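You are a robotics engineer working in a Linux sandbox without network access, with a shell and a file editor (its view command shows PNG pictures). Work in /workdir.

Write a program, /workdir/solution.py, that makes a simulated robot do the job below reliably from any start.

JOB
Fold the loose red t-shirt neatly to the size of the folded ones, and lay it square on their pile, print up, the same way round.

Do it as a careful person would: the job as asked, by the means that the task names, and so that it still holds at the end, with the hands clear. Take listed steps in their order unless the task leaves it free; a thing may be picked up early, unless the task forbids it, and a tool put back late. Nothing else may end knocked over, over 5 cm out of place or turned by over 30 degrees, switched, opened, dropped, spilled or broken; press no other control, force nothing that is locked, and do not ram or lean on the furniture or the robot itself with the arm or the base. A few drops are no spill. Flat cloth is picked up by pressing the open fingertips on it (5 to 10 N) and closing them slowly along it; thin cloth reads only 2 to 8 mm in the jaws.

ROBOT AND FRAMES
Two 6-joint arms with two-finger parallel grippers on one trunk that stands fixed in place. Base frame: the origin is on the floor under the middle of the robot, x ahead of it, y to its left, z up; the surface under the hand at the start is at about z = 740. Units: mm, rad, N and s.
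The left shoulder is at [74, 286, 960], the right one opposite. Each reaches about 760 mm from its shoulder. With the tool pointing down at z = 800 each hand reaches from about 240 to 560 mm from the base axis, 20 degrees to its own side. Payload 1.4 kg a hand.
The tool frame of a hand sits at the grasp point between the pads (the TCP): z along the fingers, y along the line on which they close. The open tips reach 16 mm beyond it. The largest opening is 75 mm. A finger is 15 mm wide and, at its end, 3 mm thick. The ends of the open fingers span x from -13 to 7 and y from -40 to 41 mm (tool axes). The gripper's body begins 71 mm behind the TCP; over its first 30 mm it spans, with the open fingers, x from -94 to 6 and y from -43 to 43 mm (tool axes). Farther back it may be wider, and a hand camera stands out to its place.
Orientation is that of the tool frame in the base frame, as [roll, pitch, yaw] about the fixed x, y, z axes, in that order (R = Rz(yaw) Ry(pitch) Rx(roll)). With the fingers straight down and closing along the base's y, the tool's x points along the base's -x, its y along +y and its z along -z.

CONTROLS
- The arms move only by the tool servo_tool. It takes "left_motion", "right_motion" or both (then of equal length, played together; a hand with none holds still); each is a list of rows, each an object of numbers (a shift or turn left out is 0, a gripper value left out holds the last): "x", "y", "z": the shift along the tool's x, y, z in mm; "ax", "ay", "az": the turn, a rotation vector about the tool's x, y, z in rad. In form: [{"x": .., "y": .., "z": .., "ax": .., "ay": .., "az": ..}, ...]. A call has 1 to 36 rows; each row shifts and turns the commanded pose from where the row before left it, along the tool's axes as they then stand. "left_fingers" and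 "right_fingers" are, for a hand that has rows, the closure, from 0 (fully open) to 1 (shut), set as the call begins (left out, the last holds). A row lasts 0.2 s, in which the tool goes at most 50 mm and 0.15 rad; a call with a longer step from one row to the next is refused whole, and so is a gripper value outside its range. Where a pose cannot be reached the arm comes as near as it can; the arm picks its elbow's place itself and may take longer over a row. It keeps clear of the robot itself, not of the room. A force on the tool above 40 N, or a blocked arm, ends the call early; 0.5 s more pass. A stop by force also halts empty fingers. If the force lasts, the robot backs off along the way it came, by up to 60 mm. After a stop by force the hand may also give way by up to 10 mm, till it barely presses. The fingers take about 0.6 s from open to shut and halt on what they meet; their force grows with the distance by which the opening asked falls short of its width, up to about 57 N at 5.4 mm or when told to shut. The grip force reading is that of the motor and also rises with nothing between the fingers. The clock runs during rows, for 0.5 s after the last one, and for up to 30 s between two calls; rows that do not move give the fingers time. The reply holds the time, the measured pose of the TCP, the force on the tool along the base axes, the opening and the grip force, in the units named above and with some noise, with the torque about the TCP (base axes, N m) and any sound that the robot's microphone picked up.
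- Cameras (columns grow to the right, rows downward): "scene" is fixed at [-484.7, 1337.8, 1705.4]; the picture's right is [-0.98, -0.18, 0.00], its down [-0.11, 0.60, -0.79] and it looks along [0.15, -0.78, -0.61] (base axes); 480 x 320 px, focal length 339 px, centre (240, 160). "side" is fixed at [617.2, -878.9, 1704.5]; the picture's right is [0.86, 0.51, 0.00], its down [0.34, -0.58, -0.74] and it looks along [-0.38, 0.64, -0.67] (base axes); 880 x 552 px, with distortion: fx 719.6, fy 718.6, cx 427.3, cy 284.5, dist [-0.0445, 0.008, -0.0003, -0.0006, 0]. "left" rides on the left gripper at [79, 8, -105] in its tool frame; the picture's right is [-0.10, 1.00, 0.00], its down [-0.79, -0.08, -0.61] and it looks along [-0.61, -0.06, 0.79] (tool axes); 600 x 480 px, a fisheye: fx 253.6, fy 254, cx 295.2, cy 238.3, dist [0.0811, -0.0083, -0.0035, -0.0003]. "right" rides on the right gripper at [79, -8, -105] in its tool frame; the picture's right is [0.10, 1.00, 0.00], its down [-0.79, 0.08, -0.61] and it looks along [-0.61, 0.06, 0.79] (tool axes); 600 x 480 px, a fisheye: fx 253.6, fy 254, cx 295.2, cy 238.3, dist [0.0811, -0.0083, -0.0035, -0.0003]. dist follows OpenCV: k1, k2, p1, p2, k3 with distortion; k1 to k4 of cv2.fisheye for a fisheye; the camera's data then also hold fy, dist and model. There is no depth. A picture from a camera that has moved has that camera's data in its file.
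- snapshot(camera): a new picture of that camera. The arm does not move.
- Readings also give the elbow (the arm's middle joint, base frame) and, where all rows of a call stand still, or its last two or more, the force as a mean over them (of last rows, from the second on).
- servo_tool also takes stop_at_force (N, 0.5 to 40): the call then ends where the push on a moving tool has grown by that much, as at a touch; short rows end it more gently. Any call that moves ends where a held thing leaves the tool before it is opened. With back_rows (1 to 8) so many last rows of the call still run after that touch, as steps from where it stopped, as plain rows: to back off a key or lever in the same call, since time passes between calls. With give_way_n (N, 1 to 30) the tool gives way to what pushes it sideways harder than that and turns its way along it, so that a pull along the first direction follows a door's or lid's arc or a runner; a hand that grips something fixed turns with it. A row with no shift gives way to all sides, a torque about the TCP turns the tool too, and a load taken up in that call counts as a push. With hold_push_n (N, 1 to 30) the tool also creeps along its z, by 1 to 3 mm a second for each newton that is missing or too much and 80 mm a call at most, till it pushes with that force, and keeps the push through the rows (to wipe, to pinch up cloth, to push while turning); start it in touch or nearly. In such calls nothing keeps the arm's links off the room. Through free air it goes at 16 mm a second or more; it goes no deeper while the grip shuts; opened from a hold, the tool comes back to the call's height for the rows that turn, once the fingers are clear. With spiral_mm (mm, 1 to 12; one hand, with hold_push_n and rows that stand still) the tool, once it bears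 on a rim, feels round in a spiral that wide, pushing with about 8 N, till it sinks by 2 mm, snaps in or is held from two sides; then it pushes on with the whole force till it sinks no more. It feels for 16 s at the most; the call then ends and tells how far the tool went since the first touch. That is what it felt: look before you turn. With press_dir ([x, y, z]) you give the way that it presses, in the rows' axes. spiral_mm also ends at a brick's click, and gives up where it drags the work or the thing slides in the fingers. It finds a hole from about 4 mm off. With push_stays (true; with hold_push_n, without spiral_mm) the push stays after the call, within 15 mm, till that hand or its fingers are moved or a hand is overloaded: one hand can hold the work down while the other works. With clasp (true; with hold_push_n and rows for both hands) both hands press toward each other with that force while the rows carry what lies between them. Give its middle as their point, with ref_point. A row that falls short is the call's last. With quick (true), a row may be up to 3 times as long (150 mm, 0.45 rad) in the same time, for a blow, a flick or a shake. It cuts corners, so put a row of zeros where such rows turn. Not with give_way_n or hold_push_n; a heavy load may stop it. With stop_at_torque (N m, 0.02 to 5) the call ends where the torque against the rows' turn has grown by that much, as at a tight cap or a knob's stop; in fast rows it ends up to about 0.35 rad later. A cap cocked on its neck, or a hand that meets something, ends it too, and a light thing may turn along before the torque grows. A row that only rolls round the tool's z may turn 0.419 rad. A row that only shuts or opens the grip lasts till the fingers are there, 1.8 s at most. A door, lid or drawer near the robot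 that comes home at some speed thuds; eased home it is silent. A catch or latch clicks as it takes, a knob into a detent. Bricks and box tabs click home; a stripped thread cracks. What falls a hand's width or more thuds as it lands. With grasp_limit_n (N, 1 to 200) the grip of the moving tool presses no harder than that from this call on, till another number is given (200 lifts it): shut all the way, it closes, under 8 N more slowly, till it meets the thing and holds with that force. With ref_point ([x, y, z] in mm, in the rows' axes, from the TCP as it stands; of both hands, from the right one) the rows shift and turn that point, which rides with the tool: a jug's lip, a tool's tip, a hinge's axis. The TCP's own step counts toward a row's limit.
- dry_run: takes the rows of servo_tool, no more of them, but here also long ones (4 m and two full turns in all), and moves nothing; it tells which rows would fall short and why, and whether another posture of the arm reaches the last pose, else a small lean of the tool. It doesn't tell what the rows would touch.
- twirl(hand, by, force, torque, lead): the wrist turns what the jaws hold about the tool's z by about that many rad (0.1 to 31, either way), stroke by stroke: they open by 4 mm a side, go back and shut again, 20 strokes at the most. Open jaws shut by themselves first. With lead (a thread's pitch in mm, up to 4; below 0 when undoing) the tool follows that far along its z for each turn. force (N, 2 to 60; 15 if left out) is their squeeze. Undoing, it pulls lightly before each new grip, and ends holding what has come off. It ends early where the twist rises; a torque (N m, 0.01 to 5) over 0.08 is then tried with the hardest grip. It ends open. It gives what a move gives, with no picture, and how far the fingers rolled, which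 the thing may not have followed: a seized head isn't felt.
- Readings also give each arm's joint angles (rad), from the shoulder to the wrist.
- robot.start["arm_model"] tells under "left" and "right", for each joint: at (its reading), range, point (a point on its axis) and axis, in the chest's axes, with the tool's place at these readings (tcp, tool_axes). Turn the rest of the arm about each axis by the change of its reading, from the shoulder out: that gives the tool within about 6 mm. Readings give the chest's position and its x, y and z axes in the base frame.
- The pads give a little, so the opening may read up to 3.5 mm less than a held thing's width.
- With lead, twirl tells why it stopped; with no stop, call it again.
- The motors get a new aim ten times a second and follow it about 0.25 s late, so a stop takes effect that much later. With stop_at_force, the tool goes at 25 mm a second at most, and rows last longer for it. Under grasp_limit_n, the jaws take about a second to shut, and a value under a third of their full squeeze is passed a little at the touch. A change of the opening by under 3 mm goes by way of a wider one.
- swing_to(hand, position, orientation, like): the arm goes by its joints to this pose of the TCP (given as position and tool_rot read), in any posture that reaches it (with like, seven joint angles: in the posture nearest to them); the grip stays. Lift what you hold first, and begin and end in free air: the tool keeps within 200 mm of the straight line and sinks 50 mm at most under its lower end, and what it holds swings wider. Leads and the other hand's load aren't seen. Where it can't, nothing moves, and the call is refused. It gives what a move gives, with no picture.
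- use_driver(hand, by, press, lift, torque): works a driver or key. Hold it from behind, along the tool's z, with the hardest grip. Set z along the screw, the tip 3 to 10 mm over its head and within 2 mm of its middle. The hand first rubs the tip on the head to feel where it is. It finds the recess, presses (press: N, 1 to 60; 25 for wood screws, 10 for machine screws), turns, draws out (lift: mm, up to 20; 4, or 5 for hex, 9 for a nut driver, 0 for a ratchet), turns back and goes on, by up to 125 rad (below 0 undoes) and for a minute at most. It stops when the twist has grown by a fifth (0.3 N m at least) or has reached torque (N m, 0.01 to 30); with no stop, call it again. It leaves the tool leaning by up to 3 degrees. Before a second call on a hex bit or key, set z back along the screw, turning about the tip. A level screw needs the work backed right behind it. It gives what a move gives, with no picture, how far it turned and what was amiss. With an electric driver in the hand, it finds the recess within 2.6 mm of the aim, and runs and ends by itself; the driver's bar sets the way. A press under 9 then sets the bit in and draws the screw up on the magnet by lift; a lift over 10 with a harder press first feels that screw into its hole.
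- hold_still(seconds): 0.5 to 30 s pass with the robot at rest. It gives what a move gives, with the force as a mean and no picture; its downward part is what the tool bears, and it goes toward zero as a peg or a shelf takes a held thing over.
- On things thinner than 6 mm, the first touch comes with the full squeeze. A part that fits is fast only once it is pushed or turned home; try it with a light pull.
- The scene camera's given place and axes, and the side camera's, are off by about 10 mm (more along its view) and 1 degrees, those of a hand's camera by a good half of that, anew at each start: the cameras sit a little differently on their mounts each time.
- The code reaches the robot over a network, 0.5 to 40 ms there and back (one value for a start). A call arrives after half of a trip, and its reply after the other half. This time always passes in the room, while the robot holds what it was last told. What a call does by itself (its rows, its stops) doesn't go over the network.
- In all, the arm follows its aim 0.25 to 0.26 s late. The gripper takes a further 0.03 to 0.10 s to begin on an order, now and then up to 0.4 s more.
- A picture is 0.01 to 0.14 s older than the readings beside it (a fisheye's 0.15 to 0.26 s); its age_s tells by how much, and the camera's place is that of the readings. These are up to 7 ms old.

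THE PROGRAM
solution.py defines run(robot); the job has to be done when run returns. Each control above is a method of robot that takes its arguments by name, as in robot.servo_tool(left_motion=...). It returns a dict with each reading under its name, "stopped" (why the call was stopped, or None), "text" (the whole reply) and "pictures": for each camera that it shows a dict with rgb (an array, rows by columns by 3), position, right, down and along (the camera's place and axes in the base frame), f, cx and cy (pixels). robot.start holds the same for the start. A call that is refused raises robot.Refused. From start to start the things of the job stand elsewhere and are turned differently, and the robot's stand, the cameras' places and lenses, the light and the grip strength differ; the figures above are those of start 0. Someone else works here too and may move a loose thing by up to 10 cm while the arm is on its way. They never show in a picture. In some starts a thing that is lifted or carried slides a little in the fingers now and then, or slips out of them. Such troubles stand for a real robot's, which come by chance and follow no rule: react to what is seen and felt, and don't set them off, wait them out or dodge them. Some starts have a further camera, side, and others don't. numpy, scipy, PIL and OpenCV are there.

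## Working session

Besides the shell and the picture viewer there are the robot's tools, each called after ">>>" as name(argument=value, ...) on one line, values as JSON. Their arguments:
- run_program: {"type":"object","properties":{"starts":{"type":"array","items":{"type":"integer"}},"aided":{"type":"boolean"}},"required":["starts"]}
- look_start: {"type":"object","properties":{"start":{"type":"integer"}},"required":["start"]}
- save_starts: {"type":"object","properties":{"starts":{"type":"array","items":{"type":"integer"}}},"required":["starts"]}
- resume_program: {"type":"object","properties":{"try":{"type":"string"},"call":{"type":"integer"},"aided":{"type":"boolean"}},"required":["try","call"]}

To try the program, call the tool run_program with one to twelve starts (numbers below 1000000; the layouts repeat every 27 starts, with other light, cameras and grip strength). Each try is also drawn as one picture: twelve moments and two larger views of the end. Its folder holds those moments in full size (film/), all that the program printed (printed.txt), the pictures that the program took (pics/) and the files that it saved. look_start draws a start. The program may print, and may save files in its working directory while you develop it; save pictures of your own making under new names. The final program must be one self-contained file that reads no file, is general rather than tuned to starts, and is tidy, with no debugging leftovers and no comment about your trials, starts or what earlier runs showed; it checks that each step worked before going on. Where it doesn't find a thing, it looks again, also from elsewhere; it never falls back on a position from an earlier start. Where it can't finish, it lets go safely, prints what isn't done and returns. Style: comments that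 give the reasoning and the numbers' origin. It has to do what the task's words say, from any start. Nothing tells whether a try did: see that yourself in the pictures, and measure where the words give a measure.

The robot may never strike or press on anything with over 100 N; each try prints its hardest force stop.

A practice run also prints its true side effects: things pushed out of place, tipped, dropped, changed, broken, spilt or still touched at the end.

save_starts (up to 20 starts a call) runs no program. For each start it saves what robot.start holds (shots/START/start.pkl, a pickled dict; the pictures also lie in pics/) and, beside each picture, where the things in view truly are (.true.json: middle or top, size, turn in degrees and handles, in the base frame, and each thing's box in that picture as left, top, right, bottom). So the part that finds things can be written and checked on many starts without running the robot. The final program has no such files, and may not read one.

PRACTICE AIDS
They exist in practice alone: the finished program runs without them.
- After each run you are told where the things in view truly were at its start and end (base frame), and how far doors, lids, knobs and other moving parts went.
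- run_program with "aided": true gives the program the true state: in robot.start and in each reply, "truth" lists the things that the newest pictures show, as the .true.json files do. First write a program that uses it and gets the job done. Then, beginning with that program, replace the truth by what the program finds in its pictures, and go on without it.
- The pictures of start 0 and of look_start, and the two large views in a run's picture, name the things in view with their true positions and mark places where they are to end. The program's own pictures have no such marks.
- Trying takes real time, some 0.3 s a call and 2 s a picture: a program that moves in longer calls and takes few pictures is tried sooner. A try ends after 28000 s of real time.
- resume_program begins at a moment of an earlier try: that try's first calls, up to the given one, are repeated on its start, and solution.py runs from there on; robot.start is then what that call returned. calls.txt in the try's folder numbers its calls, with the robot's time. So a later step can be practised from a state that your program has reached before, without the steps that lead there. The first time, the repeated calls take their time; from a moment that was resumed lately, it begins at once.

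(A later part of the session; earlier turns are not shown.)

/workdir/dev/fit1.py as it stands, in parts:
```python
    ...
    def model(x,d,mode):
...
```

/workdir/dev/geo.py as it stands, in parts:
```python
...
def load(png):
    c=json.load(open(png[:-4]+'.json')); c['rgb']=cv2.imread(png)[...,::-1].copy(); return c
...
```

```bash
cd /workdir; cat > dev/m1.py <<'EOF'
import time, pickle
import cv2
import numpy as np
from scipy.spatial.transform import Rotation

HANDS = ("left", "right")
SIDE = {"left": 1.0, "right": -1.0}
TABLE = 740.0
TIP = np.array([-3.0, 0.0, 16.0])
UP = np.array([0.0, 0.0, 1.0])

def turn(v): return cv2.Rodrigues(np.asarray(v, float))[0]
def turn_of(R): return Rotation.from_matrix(R).as_rotvec()
def unit(v): v=np.asarray(v,float); return v/max(np.linalg.norm(v),1e-9)
def heading(deg): return np.array([np.cos(np.radians(deg)), np.sin(np.radians(deg))])
def bearing(v): return float(np.degrees(np.arctan2(v[1], v[0])))
def at(xy, z): return np.array([xy[0], xy[1], TABLE+z], float)
def down(yaw=0.0, tilt=0.0):
    return turn(UP*np.radians(yaw)) @ turn([0, -np.radians(tilt), 0]) @ np.diag([-1.0, 1.0, -1.0])
def lean(R, toward, deg):
    """swing the fingertips by deg toward a level direction"""
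    t=unit([toward[0],toward[1],0]); return turn(np.cross(t,UP)*np.radians(deg))@R

class Arm:
    def __init__(self, model, chest):
        self.used = k = [i for i, a in enumerate(model["axis"]) if np.any(a)]
        self.q0 = np.array(model["at"])[k]
        self.axis = np.array([unit(a) for a in np.array(model["axis"])[k]])
        self.point = P = np.array(model["point"])[k] + chest
        self.range = np.array(model["range"])[k]
        self.tcp = np.array(model["tcp"]) + chest
        self.R0 = np.array(model["tool_axes"]).T
        self.base = P[0, :2]
        centre = P[5] + self.axis[5] * ((P[4] - P[5]) @ self.axis[5])
        self.centre = self.R0.T @ (centre - self.tcp)
        self.links = [np.linalg.norm(P[1, :2] - self.base)] + [np.linalg.norm(a - b) for a, b in ((P[1], P[2]), (P[2], P[3]), (P[3], centre))]
        self.wrist0 = self.q0[3] - self.posture(self.tcp, self.R0)[1]
    def posture(self, p, R):
        offset, upper, fore, wrist = self.links
        c = p + R @ self.centre
        out = np.append(unit(c[:2] - self.base), 0.0)
        pitch = np.arctan2(R[:, 2] @ out, -R[2, 2])
        r = np.linalg.norm(c[:2] - self.base) - offset - wrist * np.sin(pitch)
        h = c[2] + wrist * np.cos(pitch) - self.point[1, 2]
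        span = np.hypot(r, h)
        rise = np.arctan2(h, r) - np.arccos(np.clip((fore**2 + span**2 - upper**2) / (2 * fore * span), -1, 1))
        hinge = unit(out * np.cos(pitch) + UP * np.sin(pitch))
        roll = np.arctan2(hinge @ R[:, 1], -hinge @ R[:, 0])
        return span, rise - pitch, roll
    def reaches(self, p, R):
        span, bend, roll = self.posture(p, R)
        return (span < self.links[1] + self.links[2] - 12 and abs(bend + self.wrist0) < self.range[3, 1] - 0.05
                and abs(roll) < self.range[5, 1] - 0.05)
    def forward(self, q):
        R, t = np.eye(3), np.zeros(3)
        for axis, point, angle in zip(self.axis, self.point, q - self.q0):
            step = turn(axis * angle)
            t, R = t + R @ (point - step @ point), R @ step
        return R @ self.tcp + t, R @ self.R0
    def need(self, tip, R):
        for deg in range(0, 90, 2):
            Q = lean(R, tip[:2]-self.base, deg)
            if self.reaches(tip-Q@TIP, Q): return deg
        return 90

class Bot:
    """poses are (fingertip point, R)"""
    def __init__(s,robot):
        s.r=robot; s.last=dict(robot.start); s.log=[]; s.t0=time.time()
        s.arm={h:Arm(robot.start['arm_model'][h],np.array(robot.start['chest position'])) for h in HANDS}
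        s.cmd={h:s.pose(h) for h in HANDS}
        s.keep(robot.start)
    def keep(s,o,tag=''):
        s.last.update(o); s.log.append((tag,{k:v for k,v in o.items() if k!='pictures'},dict(s.cmd)))
    def pose(s,h):
        R=Rotation.from_euler('xyz',s.last[h+'_tool_rot']).as_matrix()
        return np.array(s.last[h+'_position'],float)+R@TIP,R
    def show(s,tag,hs=HANDS):
        for h in hs:
            p,R=s.pose(h)
            print(f"{tag:10s} t={s.last['clock']:.1f} r={time.time()-s.t0:.0f} {h[0]} p={p.round().astype(int)} off={(p-s.cmd[h][0]).round().astype(int)} rot={np.degrees(turn_of(R@s.cmd[h][1].T)).round(1)} F={s.last[h+'_force']} gap={s.last[h+'_finger_gap']} gf={s.last[h+'_finger_force']} {s.last.get('stopped') or ''}")
    def reachable(s,h,path):
        need=np.array([s.arm[h].need(p,R) for p,R in path],float)
        i=np.arange(len(path)); need=(need[None]-4*np.abs(i[None]-i[:,None])).max(1)
        return [(p,lean(R,p[:2]-s.arm[h].base,d)) for (p,R),d in zip(path,need)]
    def play(s,tag,paths,gap={},step=40,**kw):
        n=max(len(v) for v in paths.values())
        paths={h:[s.cmd[h]]+s.reachable(h,[(np.array(p,float),R) for p,R in v]+[v[-1]]*(n-len(v))) for h,v in paths.items()}
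        tcp=lambda q:q[0]-q[1]@TIP
        cost=np.max([[max(np.linalg.norm(tcp(a)-tcp(b))/step,np.linalg.norm(turn_of(a[1].T@b[1]))/0.135,1e-3) for a,b in zip(v,v[1:])] for v in paths.values()],0)
        cum=np.r_[0,np.cumsum(cost)]; m=int(np.ceil(cum[-1]-1e-6)); ts=np.interp(np.linspace(0,cum[-1],m+1)[1:],cum,np.arange(n+1))
        def sample(v,t):
            i=min(int(t),n-1); f=t-i; (p,R),(p2,R2)=v[i],v[i+1]
            return p+(p2-p)*f,R@turn(turn_of(R.T@R2)*f)
        for a in range(0,m,36):
            args=dict(kw)
            for h,v in paths.items():
                rows=[]
                for t in ts[a:a+36]:
                    q=sample(v,t); c=s.cmd[h]
                    rows.append(dict(zip(('x','y','z','ax','ay','az'),map(float,np.r_[c[1].T@(tcp(q)-tcp(c)),turn_of(c[1].T@q[1])].round(5)))))
                    s.cmd[h]=q
                args[h+'_motion']=rows
                if h in gap: args[h+'_fingers']=float(1-gap[h]/75)
            o=s.r.servo_tool(**args); s.keep(o,tag)
            short=[l for l in o['text'].split('\n') if 'out of reach' in l or 'short' in l]
            if o['stopped'] or short:
                s.show(tag+'!',list(paths)); print('   ',short)
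                for h in paths: s.cmd[h]=s.pose(h)
                return False
        s.show(tag,list(paths))
        return True
    def line(s,h,*goals,start=None,n=6):
        out=[]; p,R=start or s.cmd[h]
        for p2,R2 in goals:
            p2=np.array(p2,float); R2=R if R2 is None else R2; w=turn_of(R.T@R2)
            out+=[(p+(p2-p)*t,R@turn(w*t)) for t in np.arange(1,n+1)/n]; p,R=p2,R2
        return out
    def move(s,tag,goals,**kw):
        return s.play(tag,{h:s.line(h,*(g if isinstance(g,list) else [g])) for h,g in goals.items()},**kw)
    def snap(s,c):
        o=s.r.snapshot(camera=c); s.keep(o,'snap '+c); return o['pictures'][c]
    def dump(s): pickle.dump(s.log,open('log.pkl','wb'))
    def truth(s,name='red t-shirt'):
        for _,o,_ in s.log[::-1]:
            for t in o.get('truth',[]):
                if t['name']==name: return t
    def grip_pose(s,h,xy,yaw=None,tilt=0):
        A=s.arm[h]; az=bearing(xy-A.base)
        R=down(az if yaw is None else yaw,tilt)
        if not A.reaches(at(xy,-25)-R@TIP,R) or not A.reaches(at(xy,30)-R@TIP,R):
            tilt=max(A.need(at(xy,z),down(az)) for z in (-25,30)); R=down(az,tilt)
        return R
    def pinch(s,tag,goals,gap=32,force=6,push=False):
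        """goals: hand -> (xy, R)"""
        s.move(tag+'-hov',{h:[(at(xy,max(60,min(s.cmd[h][0][2]-TABLE,90))),R),(at(xy,22),R)] for h,(xy,R) in goals.items()},gap={h:gap for h in goals},step=48)
        g={}
        for h,(xy,R) in goals.items():
            r=np.linalg.norm(xy-s.arm[h].base); off=s.pose(h)[0]-s.cmd[h][0]; off[2]=0
            g[h]=(at(xy,4-force*(0.5+(r/350)**2))-0.7*off,R)
        s.move(tag+'-dn',g,step=14)
        s.play(tag+'-shut',{h:[s.cmd[h]] for h in goals},gap={h:0 for h in goals},**(dict(hold_push_n=force) if push else {}))
    def arc(s,h,xy0,xy1,height,R1=None,end=12,n=10,z0=4):
        R=s.cmd[h][1]; w=turn_of(R.T@(R if R1 is None else R1)); out=[(at(xy0,z0+6),R)]
        for t in np.arange(1,n+1)/n:
            f=(1-np.cos(np.pi*t))/2; f=0.5*f+0.5*t
            out.append((at(xy0+(xy1-xy0)*f,z0+(end-z0)*t+height*np.sin(np.pi*t)**0.8 if t<1 else end),R@turn(w*t)))
        return out
    def release(s,tag,hs,gap=25,away=None):
        s.play(tag+'-open',{h:[s.cmd[h]] for h in hs},gap={h:gap for h in hs})
    def survey(s,tag,cams=HANDS):
        s.move(tag,{h:[(s.cmd[h][0]+[0,0,max(0,TABLE+70-s.cmd[h][0][2])],None),([335,290*SIDE[h],1085],down(-42*SIDE[h],30))] for h in HANDS},step=48)
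        for c in cams: s.snap(c)
        T=s.truth(); print('   TRUTH',T['own_corners'],T['neck'],T['top_z'],T['lies_open'])
EOF
python3 - <<'EOF'
import sys,pickle; sys.path.insert(0,'/workdir/dev')
from m1 import *
import lib0
s=pickle.load(open('/workdir/shots/0/start.pkl','rb'))
rng=np.random.default_rng(0)
for h in HANDS:
    A=Arm(s['arm_model'][h],np.array(s['chest position'])); print(A.links,A.centre,A.wrist0)
    for i in range(6):
        q=A.q0+rng.normal(0,.35,6); p,R=A.forward(q); sp,b,ro=A.posture(p,R); print(q.round(2),round(sp),round(b+A.wrist0,2),round(ro,2))
EOF
```

```text
[np.float64(20.014244927051326), np.float64(264.03797075420806), np.float64(252.28543358664206), np.float64(74.04159406895735)] [-4.39974088e+01  2.31662894e-02 -1.66325480e+02] 1.3307653019954824
[0.81 0.25 1.81 1.29 1.37 0.89] 366 1.29 -0.89
[1.23 0.63 1.34 0.81 1.34 0.78] 440 0.81 -0.78
[-0.04  0.22  1.15  1.    1.37  0.65] 464 1.0 -0.65
[0.91 0.66 1.54 1.73 1.33 0.89] 411 1.73 -0.89
[1.09 0.33 1.32 0.93 1.4  0.84] 442 0.93 -0.84
[0.42 0.22 1.53 1.45 1.64 0.89] 413 1.45 -0.89
[np.float64(19.992248497855364), np.float64(263.99363628693766), np.float64(252.21825865706072), np.float64(73.97675376523563)] [-4.40019355e+01 -6.75963115e-02 -1.66288360e+02] 1.3306951459703353
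[0.22 0.08 1.79 2.02 1.12 0.97] 370 2.02 0.97
[0.92 0.4  1.6  1.39 2.07 1.13] 401 1.39 1.13
[1.08 0.58 1.64 1.08 1.56 0.67] 396 1.08 0.67
[-0.    0.26  1.66  1.74  1.15  0.21] 391 1.74 0.21
[ 0.29 -0.29  2.12  1.33  1.68  0.35] 305 1.33 0.35
[1.   0.58 1.73 0.73 1.58 0.68] 379 0.73 0.68
```

```bash
cd /workdir; ls; ls dev runs; cat dev/m1.py
```

```text
dev
pics
runs
shots
solution.py
start0
view
dev:
ba.py
e1.py
e2.py
fit1.py
geo.py
lib0.py
m1.py
osheet.py
pnp.pkl
pnp.py
sheet.py

runs:
003_start0
004_start0
004_start5
004_start6
import time, pickle
import cv2
import numpy as np
from scipy.spatial.transform import Rotation

HANDS = ("left", "right")
SIDE = {"left": 1.0, "right": -1.0}
TABLE = 740.0
TIP = np.array([-3.0, 0.0, 16.0])
UP = np.array([0.0, 0.0, 1.0])

def turn(v): return cv2.Rodrigues(np.asarray(v, float))[0]
def turn_of(R): return Rotation.from_matrix(R).as_rotvec()
def unit(v): v=np.asarray(v,float); return v/max(np.linalg.norm(v),1e-9)
def heading(deg): return np.array([np.cos(np.radians(deg)), np.sin(np.radians(deg))])
def bearing(v): return float(np.degrees(np.arctan2(v[1], v[0])))
def at(xy, z): return np.array([xy[0], xy[1], TABLE+z], float)
def down(yaw=0.0, tilt=0.0):
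    return turn(UP*np.radians(yaw)) @ turn([0, -np.radians(tilt), 0]) @ np.diag([-1.0, 1.0, -1.0])
def lean(R, toward, deg):
    """swing the fingertips by deg toward a level direction"""
    t=unit([toward[0],toward[1],0]); return turn(np.cross(t,UP)*np.radians(deg))@R

class Arm:
    def __init__(self, model, chest):
        self.used = k = [i for i, a in enumerate(model["axis"]) if np.any(a)]
        self.q0 = np.array(model["at"])[k]
        self.axis = np.array([unit(a) for a in np.array(model["axis"])[k]])
        self.point = P = np.array(model["point"])[k] + chest
        self.range = np.array(model["range"])[k]
        self.tcp = np.array(model["tcp"]) + chest
        self.R0 = np.array(model["tool_axes"]).T
        self.base = P[0, :2]
        centre = P[5] + self.axis[5] * ((P[4] - P[5]) @ self.axis[5])
        self.centre = self.R0.T @ (centre - self.tcp)
        self.links = [np.linalg.norm(P[1, :2] - self.base)] + [np.linalg.norm(a - b) for a, b in ((P[1], P[2]), (P[2], P[3]), (P[3], centre))]
        self.wrist0 = self.q0[3] - self.posture(self.tcp, self.R0)[1]
    def posture(self, p, R):
        offset, upper, fore, wrist = self.links
        c = p + R @ self.centre
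        out = np.append(unit(c[:2] - self.base), 0.0)
        pitch = np.arctan2(R[:, 2] @ out, -R[2, 2])
        r = np.linalg.norm(c[:2] - self.base) - offset - wrist * np.sin(pitch)
        h = c[2] + wrist * np.cos(pitch) - self.point[1, 2]
        span = np.hypot(r, h)
        rise = np.arctan2(h, r) - np.arccos(np.clip((fore**2 + span**2 - upper**2) / (2 * fore * span), -1, 1))
        hinge = unit(out * np.cos(pitch) + UP * np.sin(pitch))
        roll = np.arctan2(hinge @ R[:, 1], -hinge @ R[:, 0])
        return span, rise - pitch, roll
    def reaches(self, p, R):
        span, bend, roll = self.posture(p, R)
        return (span < self.links[1] + self.links[2] - 12 and abs(bend + self.wrist0) < self.range[3, 1] - 0.05
                and abs(roll) < self.range[5, 1] - 0.05)
    def forward(self, q):
        R, t = np.eye(3), np.zeros(3)
        for axis, point, angle in zip(self.axis, self.point, q - self.q0):
            step = turn(axis * angle)
            t, R = t + R @ (point - step @ point), R @ step
        return R @ self.tcp + t, R @ self.R0
    def need(self, tip, R):
        for deg in range(0, 90, 2):
            Q = lean(R, tip[:2]-self.base, deg)
            if self.reaches(tip-Q@TIP, Q): return deg
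        return 90

class Bot:
    """poses are (fingertip point, R)"""
    def __init__(s,robot):
        s.r=robot; s.last=dict(robot.start); s.log=[]; s.t0=time.time()
        s.arm={h:Arm(robot.start['arm_model'][h],np.array(robot.start['chest position'])) for h in HANDS}
        s.cmd={h:s.pose(h) for h in HANDS}
        s.keep(robot.start)
    def keep(s,o,tag=''):
        s.last.update(o); s.log.append((tag,{k:v for k,v in o.items() if k!='pictures'},dict(s.cmd)))
    def pose(s,h):
        R=Rotation.from_euler('xyz',s.last[h+'_tool_rot']).as_matrix()
        return np.array(s.last[h+'_position'],float)+R@TIP,R
    def show(s,tag,hs=HANDS):
        for h in hs:
            p,R=s.pose(h)
            print(f"{tag:10s} t={s.last['clock']:.1f} r={time.time()-s.t0:.0f} {h[0]} p={p.round().astype(int)} off={(p-s.cmd[h][0]).round().astype(int)} rot={np.degrees(turn_of(R@s.cmd[h][1].T)).round(1)} F={s.last[h+'_force']} gap={s.last[h+'_finger_gap']} gf={s.last[h+'_finger_force']} {s.last.get('stopped') or ''}")
    def reachable(s,h,path):
        need=np.array([s.arm[h].need(p,R) for p,R in path],float)
        i=np.arange(len(path)); need=(need[None]-4*np.abs(i[None]-i[:,None])).max(1)
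        return [(p,lean(R,p[:2]-s.arm[h].base,d)) for (p,R),d in zip(path,need)]
    def play(s,tag,paths,gap={},step=40,**kw):
        n=max(len(v) for v in paths.values())
        paths={h:[s.cmd[h]]+s.reachable(h,[(np.array(p,float),R) for p,R in v]+[v[-1]]*(n-len(v))) for h,v in paths.items()}
        tcp=lambda q:q[0]-q[1]@TIP
        cost=np.max([[max(np.linalg.norm(tcp(a)-tcp(b))/step,np.linalg.norm(turn_of(a[1].T@b[1]))/0.135,1e-3) for a,b in zip(v,v[1:])] for v in paths.values()],0)
        cum=np.r_[0,np.cumsum(cost)]; m=int(np.ceil(cum[-1]-1e-6)); ts=np.interp(np.linspace(0,cum[-1],m+1)[1:],cum,np.arange(n+1))
        def sample(v,t):
            i=min(int(t),n-1); f=t-i; (p,R),(p2,R2)=v[i],v[i+1]
            return p+(p2-p)*f,R@turn(turn_of(R.T@R2)*f)
        for a in range(0,m,36):
            args=dict(kw)
            for h,v in paths.items():
                rows=[]
                for t in ts[a:a+36]:
                    q=sample(v,t); c=s.cmd[h]
                    rows.append(dict(zip(('x','y','z','ax','ay','az'),map(float,np.r_[c[1].T@(tcp(q)-tcp(c)),turn_of(c[1].T@q[1])].round(5)))))
                    s.cmd[h]=q
                args[h+'_motion']=rows
                if h in gap: args[h+'_fingers']=float(1-gap[h]/75)
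            o=s.r.servo_tool(**args); s.keep(o,tag)
            short=[l for l in o['text'].split('\n') if 'out of reach' in l or 'short' in l]
            if o['stopped'] or short:
                s.show(tag+'!',list(paths)); print('   ',short)
                for h in paths: s.cmd[h]=s.pose(h)
                return False
        s.show(tag,list(paths))
        return True
    def line(s,h,*goals,start=None,n=6):
        out=[]; p,R=start or s.cmd[h]
        for p2,R2 in goals:
            p2=np.array(p2,float); R2=R if R2 is None else R2; w=turn_of(R.T@R2)
            out+=[(p+(p2-p)*t,R@turn(w*t)) for t in np.arange(1,n+1)/n]; p,R=p2,R2
        return out
    def move(s,tag,goals,**kw):
        return s.play(tag,{h:s.line(h,*(g if isinstance(g,list) else [g])) for h,g in goals.items()},**kw)
    def snap(s,c):
        o=s.r.snapshot(camera=c); s.keep(o,'snap '+c); return o['pictures'][c]
    def dump(s): pickle.dump(s.log,open('log.pkl','wb'))
    def truth(s,name='red t-shirt'):
        for _,o,_ in s.log[::-1]:
            for t in o.get('truth',[]):
                if t['name']==name: return t
    def grip_pose(s,h,xy,yaw=None,tilt=0):
        A=s.arm[h]; az=bearing(xy-A.base)
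        R=down(az if yaw is None else yaw,tilt)
        if not A.reaches(at(xy,-25)-R@TIP,R) or not A.reaches(at(xy,30)-R@TIP,R):
            tilt=max(A.need(at(xy,z),down(az)) for z in (-25,30)); R=down(az,tilt)
        return R
    def pinch(s,tag,goals,gap=32,force=6,push=False):
        """goals: hand -> (xy, R)"""
        s.move(tag+'-hov',{h:[(at(xy,max(60,min(s.cmd[h][0][2]-TABLE,90))),R),(at(xy,22),R)] for h,(xy,R) in goals.items()},gap={h:gap for h in goals},step=48)
        g={}
        for h,(xy,R) in goals.items():
            r=np.linalg.norm(xy-s.arm[h].base); off=s.pose(h)[0]-s.cmd[h][0]; off[2]=0
            g[h]=(at(xy,4-force*(0.5+(r/350)**2))-0.7*off,R)
        s.move(tag+'-dn',g,step=14)
        s.play(tag+'-shut',{h:[s.cmd[h]] for h in goals},gap={h:0 for h in goals},**(dict(hold_push_n=force) if push else {}))
    def arc(s,h,xy0,xy1,height,R1=None,end=12,n=10,z0=4):
        R=s.cmd[h][1]; w=turn_of(R.T@(R if R1 is None else R1)); out=[(at(xy0,z0+6),R)]
        for t in np.arange(1,n+1)/n:
            f=(1-np.cos(np.pi*t))/2; f=0.5*f+0.5*t
            out.append((at(xy0+(xy1-xy0)*f,z0+(end-z0)*t+height*np.sin(np.pi*t)**0.8 if t<1 else end),R@turn(w*t)))
        return out
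    def release(s,tag,hs,gap=25,away=None):
        s.play(tag+'-open',{h:[s.cmd[h]] for h in hs},gap={h:gap for h in hs})
    def survey(s,tag,cams=HANDS):
        s.move(tag,{h:[(s.cmd[h][0]+[0,0,max(0,TABLE+70-s.cmd[h][0][2])],None),([335,290*SIDE[h],1085],down(-42*SIDE[h],30))] for h in HANDS},step=48)
        for c in cams: s.snap(c)
        T=s.truth(); print('   TRUTH',T['own_corners'],T['neck'],T['top_z'],T['lies_open'])
```

```bash
cd /workdir; cat dev/geo.py; cat dev/sheet.py dev/osheet.py; cat dev/pnp.py; cat dev/e2.py
```

```text
import numpy as np, cv2, json, pickle
def project(cam, P):
    P=np.asarray(P,float); d=P-np.asarray(cam['position'])
    x=d@np.asarray(cam['right']); y=d@np.asarray(cam['down']); z=d@np.asarray(cam['along'])
    f=cam['f']; fy=cam.get('fy',f); k=cam.get('dist')
    if cam.get('model')=='fisheye':
        r=np.hypot(x,y)+1e-9; t=np.arctan2(r,z); t2=t*t
        td=t*(1+t2*(k[0]+t2*(k[1]+t2*(k[2]+t2*k[3]))))
        u=x/r*td; v=y/r*td; ok=t<1.35
    else:
        zz=np.maximum(z,1e-6); u=x/zz; v=y/zz; r2=u*u+v*v; ok=(z>1)&(r2<2)
        if k is not None:
            s=1+r2*(k[0]+r2*(k[1]+r2*k[4]))
            u,v=u*s+2*k[2]*u*v+k[3]*(r2+2*u*u), v*s+k[2]*(r2+2*v*v)+2*k[3]*u*v
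    return np.stack([cam['cx']+f*u, cam['cy']+fy*v],-1), ok
def ortho(cam, z=745, x0=100,x1=850,y0=-700,y1=600,s=1.0):
    xs=np.arange(x1,x0,-s); ys=np.arange(y1,y0,-s)
    X,Y=np.meshgrid(xs,ys,indexing='ij')
    uv,ok=project(cam,np.stack([X,Y,np.full_like(X,z)],-1))
    uv[~ok]=-10
    return cv2.remap(cam['rgb'],uv[...,0].astype(np.float32),uv[...,1].astype(np.float32),cv2.INTER_CUBIC)
def grid(im,x1=850,y1=600,s=1.0,step=100):
    im=im.copy(); h,w=im.shape[:2]
    for x in range(-1000,1500,step):
        r=int((x1-x)/s)
        if 0<=r<h: 
            im[r,::4]=(255,255,0); cv2.putText(im,str(x),(2,r-2),0,0.4,(255,255,0),1)
    for y in range(-1000,1500,step):
        c=int((y1-y)/s)
        if 0<=c<w: 
            im[::4,c]=(255,255,0); cv2.putText(im,str(y),(c+2,12),0,0.4,(255,255,0),1)
    return im
def load(png):
    c=json.load(open(png[:-4]+'.json')); c['rgb']=cv2.imread(png)[...,::-1].copy(); return c
def save(n,im): cv2.imwrite(n,im[...,::-1])
def rays(cam,uv):
    a=(uv[...,0]-cam['cx'])/cam['f']; b=(uv[...,1]-cam['cy'])/cam.get('fy',cam['f']); k=cam['dist']
    td=np.hypot(a,b)+1e-9; t=td.copy()
    for _ in range(8):
        t2=t*t; t=td/(1+t2*(k[0]+t2*(k[1]+t2*(k[2]+t2*k[3]))))
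    s=np.sin(t)/td
    return np.stack([a*s,b*s,np.cos(t)],-1)
def axes(cam): return np.array([cam['right'],cam['down'],cam['along']]).T
def onplane(cam,uv,z):
    d=rays(cam,uv)@axes(cam).T; c=np.asarray(cam['position'])
    return c+d*((z-c[2])/d[...,2])[...,None]
import sys,glob,cv2,numpy as np,os
# sheet.py out cols scale files...
out,cols,sc=sys.argv[1],int(sys.argv[2]),float(sys.argv[3]); fs=sys.argv[4:]
W,H=int(600*sc),int(480*sc); ims=[]
for f in fs:
    im=cv2.imread(f); k=min(W/im.shape[1],H/im.shape[0]); im=cv2.resize(im,None,fx=k,fy=k,interpolation=cv2.INTER_AREA if k<1 else cv2.INTER_CUBIC)
    c=np.zeros((H,W,3),np.uint8); c[:im.shape[0],:im.shape[1]]=im[:H,:W]
    cv2.putText(c,os.path.basename(f)[:-4],(4,14),0,0.5,(0,255,255),1); ims.append(c)
while len(ims)%cols: ims.append(ims[0]*0)
cv2.imwrite(out,np.vstack([np.hstack(ims[i:i+cols]) for i in range(0,len(ims),cols)]))
import sys,os; sys.path.insert(0,'/workdir/dev')
from geo import *
# osheet.py out cols mm_per_px files...
out,cols,s=sys.argv[1],int(sys.argv[2]),float(sys.argv[3]); ims=[]
y0,y1=int(os.environ.get('Y0',-450)),int(os.environ.get('Y1',400))
for f in sys.argv[4:]:
    im=grid(ortho(load(f),x0=120,x1=780,y0=y0,y1=y1,s=s,z=float(os.environ.get('Z',745))),x1=780,y1=y1,s=s)
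    cv2.putText(im,'/'.join(f.split('/')[-3::2]),(40,30),0,0.5,(255,255,255),1); ims.append(im)
while len(ims)%cols: ims.append(ims[0]*0)
save(out,np.vstack([np.hstack(ims[i:i+cols]) for i in range(0,len(ims),cols)]))
from ba import *
import os
def redness(rgb):
    f=rgb.astype(np.float32)+5; r=(f[...,0]-f[...,1])/(f[...,0]+f[...,1]); return np.clip((r-0.03)/0.25,0,1)
A0=np.radians(13.0); O0=np.array([601,24.])
def toworld(u,v,o,a): return o[0]+u*np.cos(a)-v*np.sin(a), o[1]+u*np.sin(a)+v*np.cos(a)
u,v=np.meshgrid(np.arange(40,-460,-1.),np.arange(200,-320,-1.),indexing='ij')
H=np.full(u.shape,744.)
H[(v>120)&(u<-15)&(u>-200)]=750
H[u<-290]=749
X,Y=toworld(u,v,O0,A0); uv,_=project(side,np.stack([X,Y,H],-1))
REF=cv2.remap(redness(side['rgb']),uv[...,0].astype('f'),uv[...,1].astype('f'),cv2.INTER_LINEAR)
valid=~((u<-300)&(v>90))&(v>-290)&(u>-415)&~((u<-150)&(v>110))
m=(REF>.5).astype(np.uint8)
cs,_=cv2.findContours(m,cv2.RETR_LIST,cv2.CHAIN_APPROX_NONE)
pts=np.vstack([c[:,0] for c in cs if len(c)>40]); pts=pts[valid[pts[:,1],pts[:,0]]][::3]
G=cv2.GaussianBlur(REF,(0,0),2); gx=cv2.Sobel(G,cv2.CV_32F,1,0); gy=cv2.Sobel(G,cv2.CV_32F,0,1)
n=np.stack([gx[pts[:,1],pts[:,0]],gy[pts[:,1],pts[:,0]]],1); n/=np.linalg.norm(n,axis=1)[:,None]
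pf=pts-0.5*n
EU=40-pf[:,1]; EV=200-pf[:,0]; EH=H[pts[:,1],pts[:,0]]; NU=-n[:,1]; NV=-n[:,0]
def shirtpose(T):
    T0=json.load(open('/workdir/shots/0/pics/000_side.true.json'))['things'][0]
    a=np.array(T0['own_corners']+[T0['neck']])[:,:2]; b=np.array(T['own_corners']+[T['neck']])[:,:2]
    za=(a-a.mean(0))@[1,1j]; zb=(b-b.mean(0))@[1,1j]; d=np.angle((zb*za.conj()).sum())
    o=(O0-a.mean(0))@[1,1j]*np.exp(1j*d)+b.mean(0)@[1,1j]
    return np.array([o.real,o.imag]),A0+d
def solve(cam,tcp,o,a,tsig=8):
    X,Y=toworld(EU,EV,o,a); P=np.stack([X,Y,EH],1)
    X,Y=toworld(EU+NU,EV+NV,o,a); P2=np.stack([X,Y,EH],1)
    red=redness(cam['rgb']); dark=cv2.dilate((cv2.GaussianBlur(cam['rgb'].max(-1),(0,0),1.5)<45).astype(np.uint8),np.ones((7,7)))>0
    # coarse shift
    best=(-1e9,)
    for dx in range(-60,61,4):
        for dy in range(-60,61,4):
            q=project(cam,P[::2]+[dx,dy,0]+ (P2-P)[::2]*5)[0]; w=project(cam,P[::2]+[dx,dy,0]-(P2-P)[::2]*5)[0]
            sc=(map_coordinates(red,q.T[::-1],order=0)-map_coordinates(red,w.T[::-1],order=0)).sum()
            if sc>best[0]: best=(sc,dx,dy)
    x=np.array([0,0,0,-best[1],-best[2],0.])
    for R in (14,10,6,4,3,3):
        c=moved(cam,x,tcp); q,ok=project(c,P); d=project(c,P2)[0]-q; t=project(c,P+np.cross(P2-P,[0,0,1]))[0]-q
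        nn=np.stack([t[:,1],-t[:,0]],1); nn*=np.sign((nn*d).sum(1))[:,None]; nn/=np.linalg.norm(nn,axis=1)[:,None]
        s=np.arange(-R,R+.1,.5); S=q[:,None]+nn[:,None]*s[None,:,None]
        val=map_coordinates(red,[S[...,1],S[...,0]],order=1); dk=map_coordinates(dark.astype('f'),[S[...,1],S[...,0]],order=0,cval=1).max(1)>0
        cr=(val[:,:-1]<.5)&(val[:,1:]>=.5); pos=s[:-1]+.5*(.5-val[:,:-1])/np.maximum(val[:,1:]-val[:,:-1],1e-6)
        pos=np.where(cr,pos,99); off=pos[np.arange(len(pos)),np.abs(pos).argmin(1)]
        g=ok&~dk&(np.abs(off)<50); tgt=q+nn*off[:,None]
        f=lambda x:np.r_[((project(moved(cam,x,tcp),P[g])[0]-tgt[g])*nn[g]).sum(1)/2,x[3:]/tsig]
        r=least_squares(f,x,x_scale=[.01]*3+[3]*3,loss='soft_l1',f_scale=.5); x=r.x
    solve.last=(P[g],tgt[g],nn[g])
    return x,g.sum(),np.median(np.abs(r.fun[:-3]))*2
def views(run):
    L=pickle.load(open(run+'/log.pkl','rb')); fs=[f for f in sorted(glob.glob(run+'/pics/*.png')) if not os.path.basename(f).startswith('000')]
    st={}; out=[]
    for tag,o,c in L:
        st.update(o)
        if tag.startswith('snap'): out.append((tag.split()[1],fs[len(out)],dict(st)))
    return out,L
if __name__=='__main__':
    res=[]
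    for run in sys.argv[1:]:
        V,L=views(run); T=[t for t in L[0][1]['truth'] if t['name']=='red t-shirt'][0]; o,a=shirtpose(T)
        print(run,o,np.degrees(a))
        for h in ('left','right'):
            for hh,f,st in V[:16]:
                if hh!=h: continue
                cam=load(f); tcp=np.array(st[h+'_position']); Rt=Rot.from_euler('xyz',st[h+'_tool_rot']).as_matrix()
                x,n,e=solve(cam,tcp,o,a)
                print(h,tcp.round(),'rot base',np.degrees(x[:3]).round(1),'tool',np.degrees(Rt.T@x[:3]).round(1),'t',x[3:].round(1),n,round(e,2))
                res.append((run,h,f,st,x,n,e,solve.last))
    pickle.dump(res,open('/workdir/dev/pnp.pkl','wb'))
def unit(v): v=np.asarray(v,float); return v/np.linalg.norm(v)
def truth(b,name='red t-shirt'):
    return [t for t in b.last['truth'] if t['name']==name][0]
def run(robot):
    b=Bot(robot); t0=time.time()
    A={h:Arm(robot.start['arm_model'][h],np.array(robot.start['chest position'])) for h in HANDS}
    T=truth(b)
    def best(h,p,yaw,t=0):
        while t<70 and A[h].ik(np.array(p,float)+[0,0,0],orient(yaw,t-3))[1]>1: t+=3
        return (np.array(p,float),orient(yaw,t))
    def fix(tag,**g):
        b.move(tag,**{h:(b.cmd[h][0]+np.array(g[h])-b.pose(h)[0],None) for h in g})
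    try:
        for x,y,z,yaw,tilt in [(330,200,1010,-20,8),(330,300,1100,-40,30),(420,130,980,-10,10),(300,150,900,-70,0),(550,200,880,-10,25),(400,120,850,-30,0),(350,250,900,30,10),(330,200,1010,-20,8)]:
            b.move('look',left=([x,y,z],orient(yaw,tilt)),right=([x,-y,z],orient(-yaw,tilt)),fingers=dict(left=0.3,right=0.3))
            b.move('still',left=b.cmd['left'],right=b.cmd['right'])
            b.snap('left'); b.snap('right')
        print('real',time.time()-t0, t0)
        oc=np.array(T['own_corners']); neck=np.array(T['neck'])
        a=np.degrees(np.arctan2(*(neck-oc[0])[1::-1]))+27
        ex=np.array([np.cos(np.radians(a)),np.sin(np.radians(a)),0]); ey=np.cross([0,0,1],ex)
        PL=oc[0]+10*ex-22*ey; PR=oc[1]-28*ex+12*ey
        PL[2]=PR[2]=795
        gl=best('left',PL,a-78); gr=best('right',PR,a-15)
        b.move('hover',left=gl,right=gr,fingers=dict(left=0.45,right=0.45))
        fix('fix',left=PL,right=PR)
        b.snap('left'); b.snap('right')
        b.move('down',**{h:(b.cmd[h][0]+[0,0,-42],None) for h in HANDS},step=14)
        b.snap('left'); b.snap('right')
        b.move('close',left=b.cmd['left'],right=b.cmd['right'],n=2,fingers=dict(left=1,right=1))
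        b.snap('left'); b.snap('right')
        print('real',time.time()-t0)
        b.move('lift',**{h:(b.cmd[h][0]+[0,0,80],None) for h in HANDS},step=25)
        b.snap('left'); b.snap('right'); b.snap('side')
        print('real',time.time()-t0)
        b.move('up1',left=([290,160,930],orient(-45,15)),right=([290,-160,930],orient(20,15)),step=40)
        b.snap('side')
        b.move('up2',left=([290,160,1190],orient(-30,50)),right=([290,-160,1190],orient(20,50)),step=40)
        b.snap('side'); b.snap('scene')
        print('real',time.time()-t0)
        b.move('lay',left=([610,160,790],orient(-15,30)),right=([610,-160,790],orient(15,30)),step=40)
        b.snap('side')
        b.move('open',left=([620,160,770],None),right=([620,-160,770],None),fingers=dict(left=0.5,right=0.5),n=2)
        b.move('away',left=([620,160,850],orient(-15,35)),right=([620,-160,850],orient(15,35)))
        b.move('look',left=([380,250,1010],orient(-20,12)),right=([380,-250,1010],orient(20,12)),step=48)
        b.snap('left'); b.snap('right'); b.snap('side')
        print('real',time.time()-t0)
    finally: b.dump()
```

View /workdir/start0/pics/000_side.png

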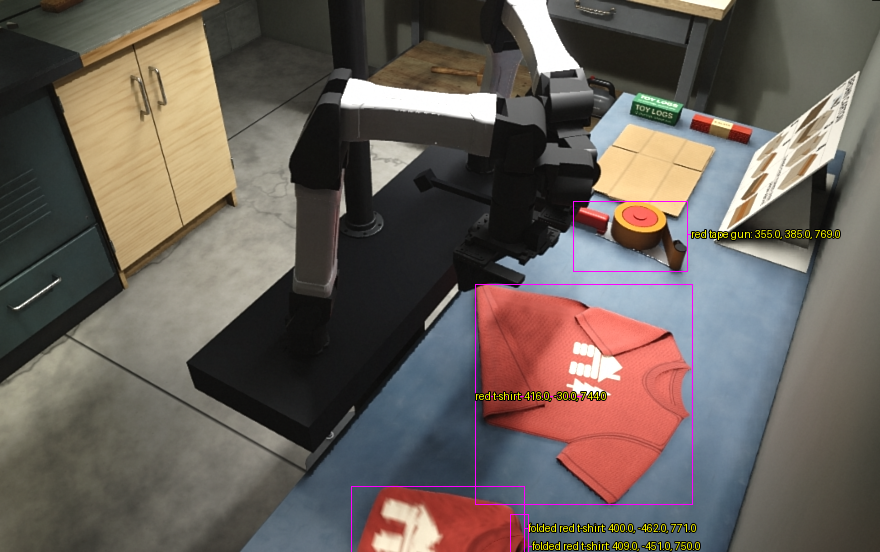

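```bash
cd /workdir; cat shots/0/pics/000_side.true.json; ls runs/004_start6/pics | tail; cat runs/004_start6/printed.txt | tail -30 | cut -c1-220
```

```text
{"time_s": 0.0, "things": [{"name": "red t-shirt", "centre": [416.0, -30.0, 744.0], "corners": [[170.0, 91.0, 755.0], [339.0, -212.0, 752.0], [571.0, -252.0, 743.0], [553.0, 136.0, 746.0]], "top_z": 759.0, "own_corners": [[177.0, 99.0, 756.0], [415.0, -131.0, 749.0], [579.0, -242.0, 743.0], [469.0, 28.0, 748.0]], "lies_open": 0.82, "neck": [601.0, 24.0, 742.0], "box": [475, 284, 692, 504]}, {"name": "red tape gun", "centre": [355.0, 385.0, 769.0], "size": [307.0, 125.0, 58.0], "yaw": 0.0, "tilt": 0, "foot_top_z": [740.0, 798.0], "handles": [[262.0, 368.0, 769.0]], "box": [573, 201, 687, 271]}, {"name": "folded red t-shirt", "centre": [400.0, -462.0, 771.0], "size": [189.0, 229.0, 21.0], "yaw": -73.0, "tilt": 0, "foot_top_z": [761.0, 782.0], "box": [351, 486, 524, 573]}, {"name": "folded red t-shirt", "centre": [409.0, -451.0, 750.0], "size": [189.0, 229.0, 21.0], "yaw": -75.0, "tilt": 0, "foot_top_z": [738.0, 762.0], "box": [510, 514, 528, 573]}]}057_scene.json
057_scene.png
059_side.json
059_side.png
064_left.json
064_left.png
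065_right.json
065_right.png
066_side.json
066_side.png
look           t=20.0 right p=[ 329.6 -202.3 1008.1] off=[-0.4 -2.3 -1.9] rot=[-0.5  0.2 -0.5] F=[-0.6, 0.2, -0.5] gap=53.0 gf=0.1 stop=None
still          t=20.7 left  p=[ 329.5  201.7 1006.7] off=[-0.5  1.7 -3.3] rot=[0.3 0.1 0.5] F=[-0.6, 0.1, -0.9] gap=53.0 gf=0.0 stop=None
still          t=20.7 right p=[ 329.3 -201.9 1008.2] off=[-0.7 -1.9 -1.8] rot=[-0.5  0.2 -0.4] F=[-1.2, -0.5, -1.0] gap=53.0 gf=0.1 stop=None
real 55.27695608139038 1798041122.2750201
hover          t=23.0 left  p=[229.4 155.3 797.8] off=[ 3.5 -0.2  2.8] rot=[-0.5 -0.3  0.9] F=[0.2, 0.4, 1.3] gap=41.0 gf=0.1 stop=None
hover          t=23.0 right p=[ 338.3 -108.5  799.2] off=[ 3.7 -2.9  4.2] rot=[ 0.1 -0.6 -0. ] F=[-1.0, 0.4, 0.8] gap=41.0 gf=0.1 stop=None
fix            t=23.7 left  p=[224.9 155.8 794.8] off=[2.5 0.1 2.6] rot=[-0.3 -0.1  0.2] F=[0.3, 0.6, -0.7] gap=41.0 gf=0.1 stop=None
fix            t=23.7 right p=[ 334.9 -104.5  794.9] off=[ 3.9 -1.8  4.1] rot=[ 0.1 -0.6 -0. ] F=[0.5, 0.1, 0.1] gap=41.0 gf=0.0 stop=None
down           t=24.9 left  p=[225.4 154.7 759.3] off=[ 3.  -1.   9.1] rot=[-0.3 -0.1  0.2] F=[-0.5, -0.2, 10.2] gap=41.0 gf=0.1 stop=None
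down           t=24.9 right p=[ 336.1 -102.2  760.8] off=[ 5.1  0.5 12. ] rot=[ 0.3 -0.8 -0. ] F=[0.2, -2.0, 9.0] gap=41.0 gf=0.2 stop=None
close          t=30.6 left  p=[221.8 155.7 759.5] off=[-0.6 -0.   9.3] rot=[-0.   0.7  0.3] F=[-0.5, 0.0, 9.7] gap=3.5 gf=58.7 stop=None
close          t=30.6 right p=[337.  -96.5 760.5] off=[ 6.   6.2 11.7] rot=[ 1.6 -1.  -0. ] F=[0.3, -1.4, 4.9] gap=2.7 gf=6.4 stop=None
real 182.4975724220276
lift           t=31.9 left  p=[222.1 155.3 826.8] off=[-0.3 -0.4 -3.4] rot=[-0.2  0.5  0.2] F=[0.9, 0.2, -1.1] gap=3.5 gf=58.9 stop=None
lift           t=31.9 right p=[ 326.5 -102.9  822.6] off=[-4.5 -0.2 -6.2] rot=[ 0.2  1.2 -0. ] F=[0.5, 0.9, -0.6] gap=2.0 gf=58.9 stop=None
real 213.2529854774475
up1            t=33.7 left  p=[290.9 148.  926.7] off=[  0.9 -12.   -3.3] rot=[-2.  -0.1 -2.3] F=[-1.2, -2.6, -0.8] gap=3.5 gf=59.0 stop=None
up1            t=33.7 right p=[ 298.1 -148.1  930.5] off=[ 8.1 11.9  0.5] rot=[ 3.  -0.8 -0.7] F=[0.9, 3.0, -0.1] gap=2.0 gf=58.5 stop=None
up2            t=35.6 left  p=[ 286.6  149.6 1189.4] off=[ -3.4 -10.4  -0.6] rot=[-1.5  0.8 -2.9] F=[0.5, -3.3, 0.1] gap=3.5 gf=58.9 stop=None
up2            t=35.6 right p=[ 293.8 -146.  1189. ] off=[ 3.8 14.  -1. ] rot=[3.3 0.4 1.6] F=[0.5, 2.2, -0.4] gap=2.0 gf=59.2 stop=None
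real 283.921756029129
lay            t=38.8 left  p=[605.9 142.6 793.4] off=[ -4.1 -17.4   3.4] rot=[-2.1 -0.3 -3.2] F=[-3.2, -1.4, -0.6] gap=3.1 gf=59.1 stop=None
lay            t=38.8 right p=[ 611.8 -143.8  799.2] off=[ 1.8 16.2  9.2] rot=[ 2.1 -1.4  1. ] F=[-3.0, 1.6, -0.1] gap=2.0 gf=59.0 stop=None
open           t=39.7 left  p=[620.3 156.3 775.4] off=[ 0.3 -3.7  5.4] rot=[-0.4 -0.6 -0.6] F=[-2.0, 0.2, 0.5] gap=37.4 gf=0.0 stop=None
open           t=39.7 right p=[ 621.1 -155.   776.8] off=[1.1 5.  6.8] rot=[ 0.9 -0.4  0.2] F=[-4.1, -1.1, 1.3] gap=37.1 gf=0.1 stop=None
away           t=40.8 left  p=[621.5 157.2 844.5] off=[ 1.5 -2.8 -5.5] rot=[-0.1 -0.1 -0.6] F=[1.4, 0.3, 0.1] gap=37.4 gf=0.0 stop=None
away           t=40.8 right p=[ 621.1 -156.9  845.7] off=[ 1.1  3.1 -4.3] rot=[0.3 0.4 0.4] F=[2.9, 0.5, -0.7] gap=37.1 gf=0.0 stop=None
look           t=42.7 left  p=[ 382.9  245.2 1009.1] off=[ 2.9 -4.8 -0.9] rot=[ 0.  -0.2  0.2] F=[0.9, 0.0, -0.7] gap=37.4 gf=0.1 stop=None
look           t=42.7 right p=[ 385.1 -250.6 1008.9] off=[ 5.1 -0.6 -1.1] rot=[ 0.  -0.3 -0.1] F=[0.5, 1.1, 0.2] gap=37.1 gf=0.1 stop=None
real 382.04599809646606
```

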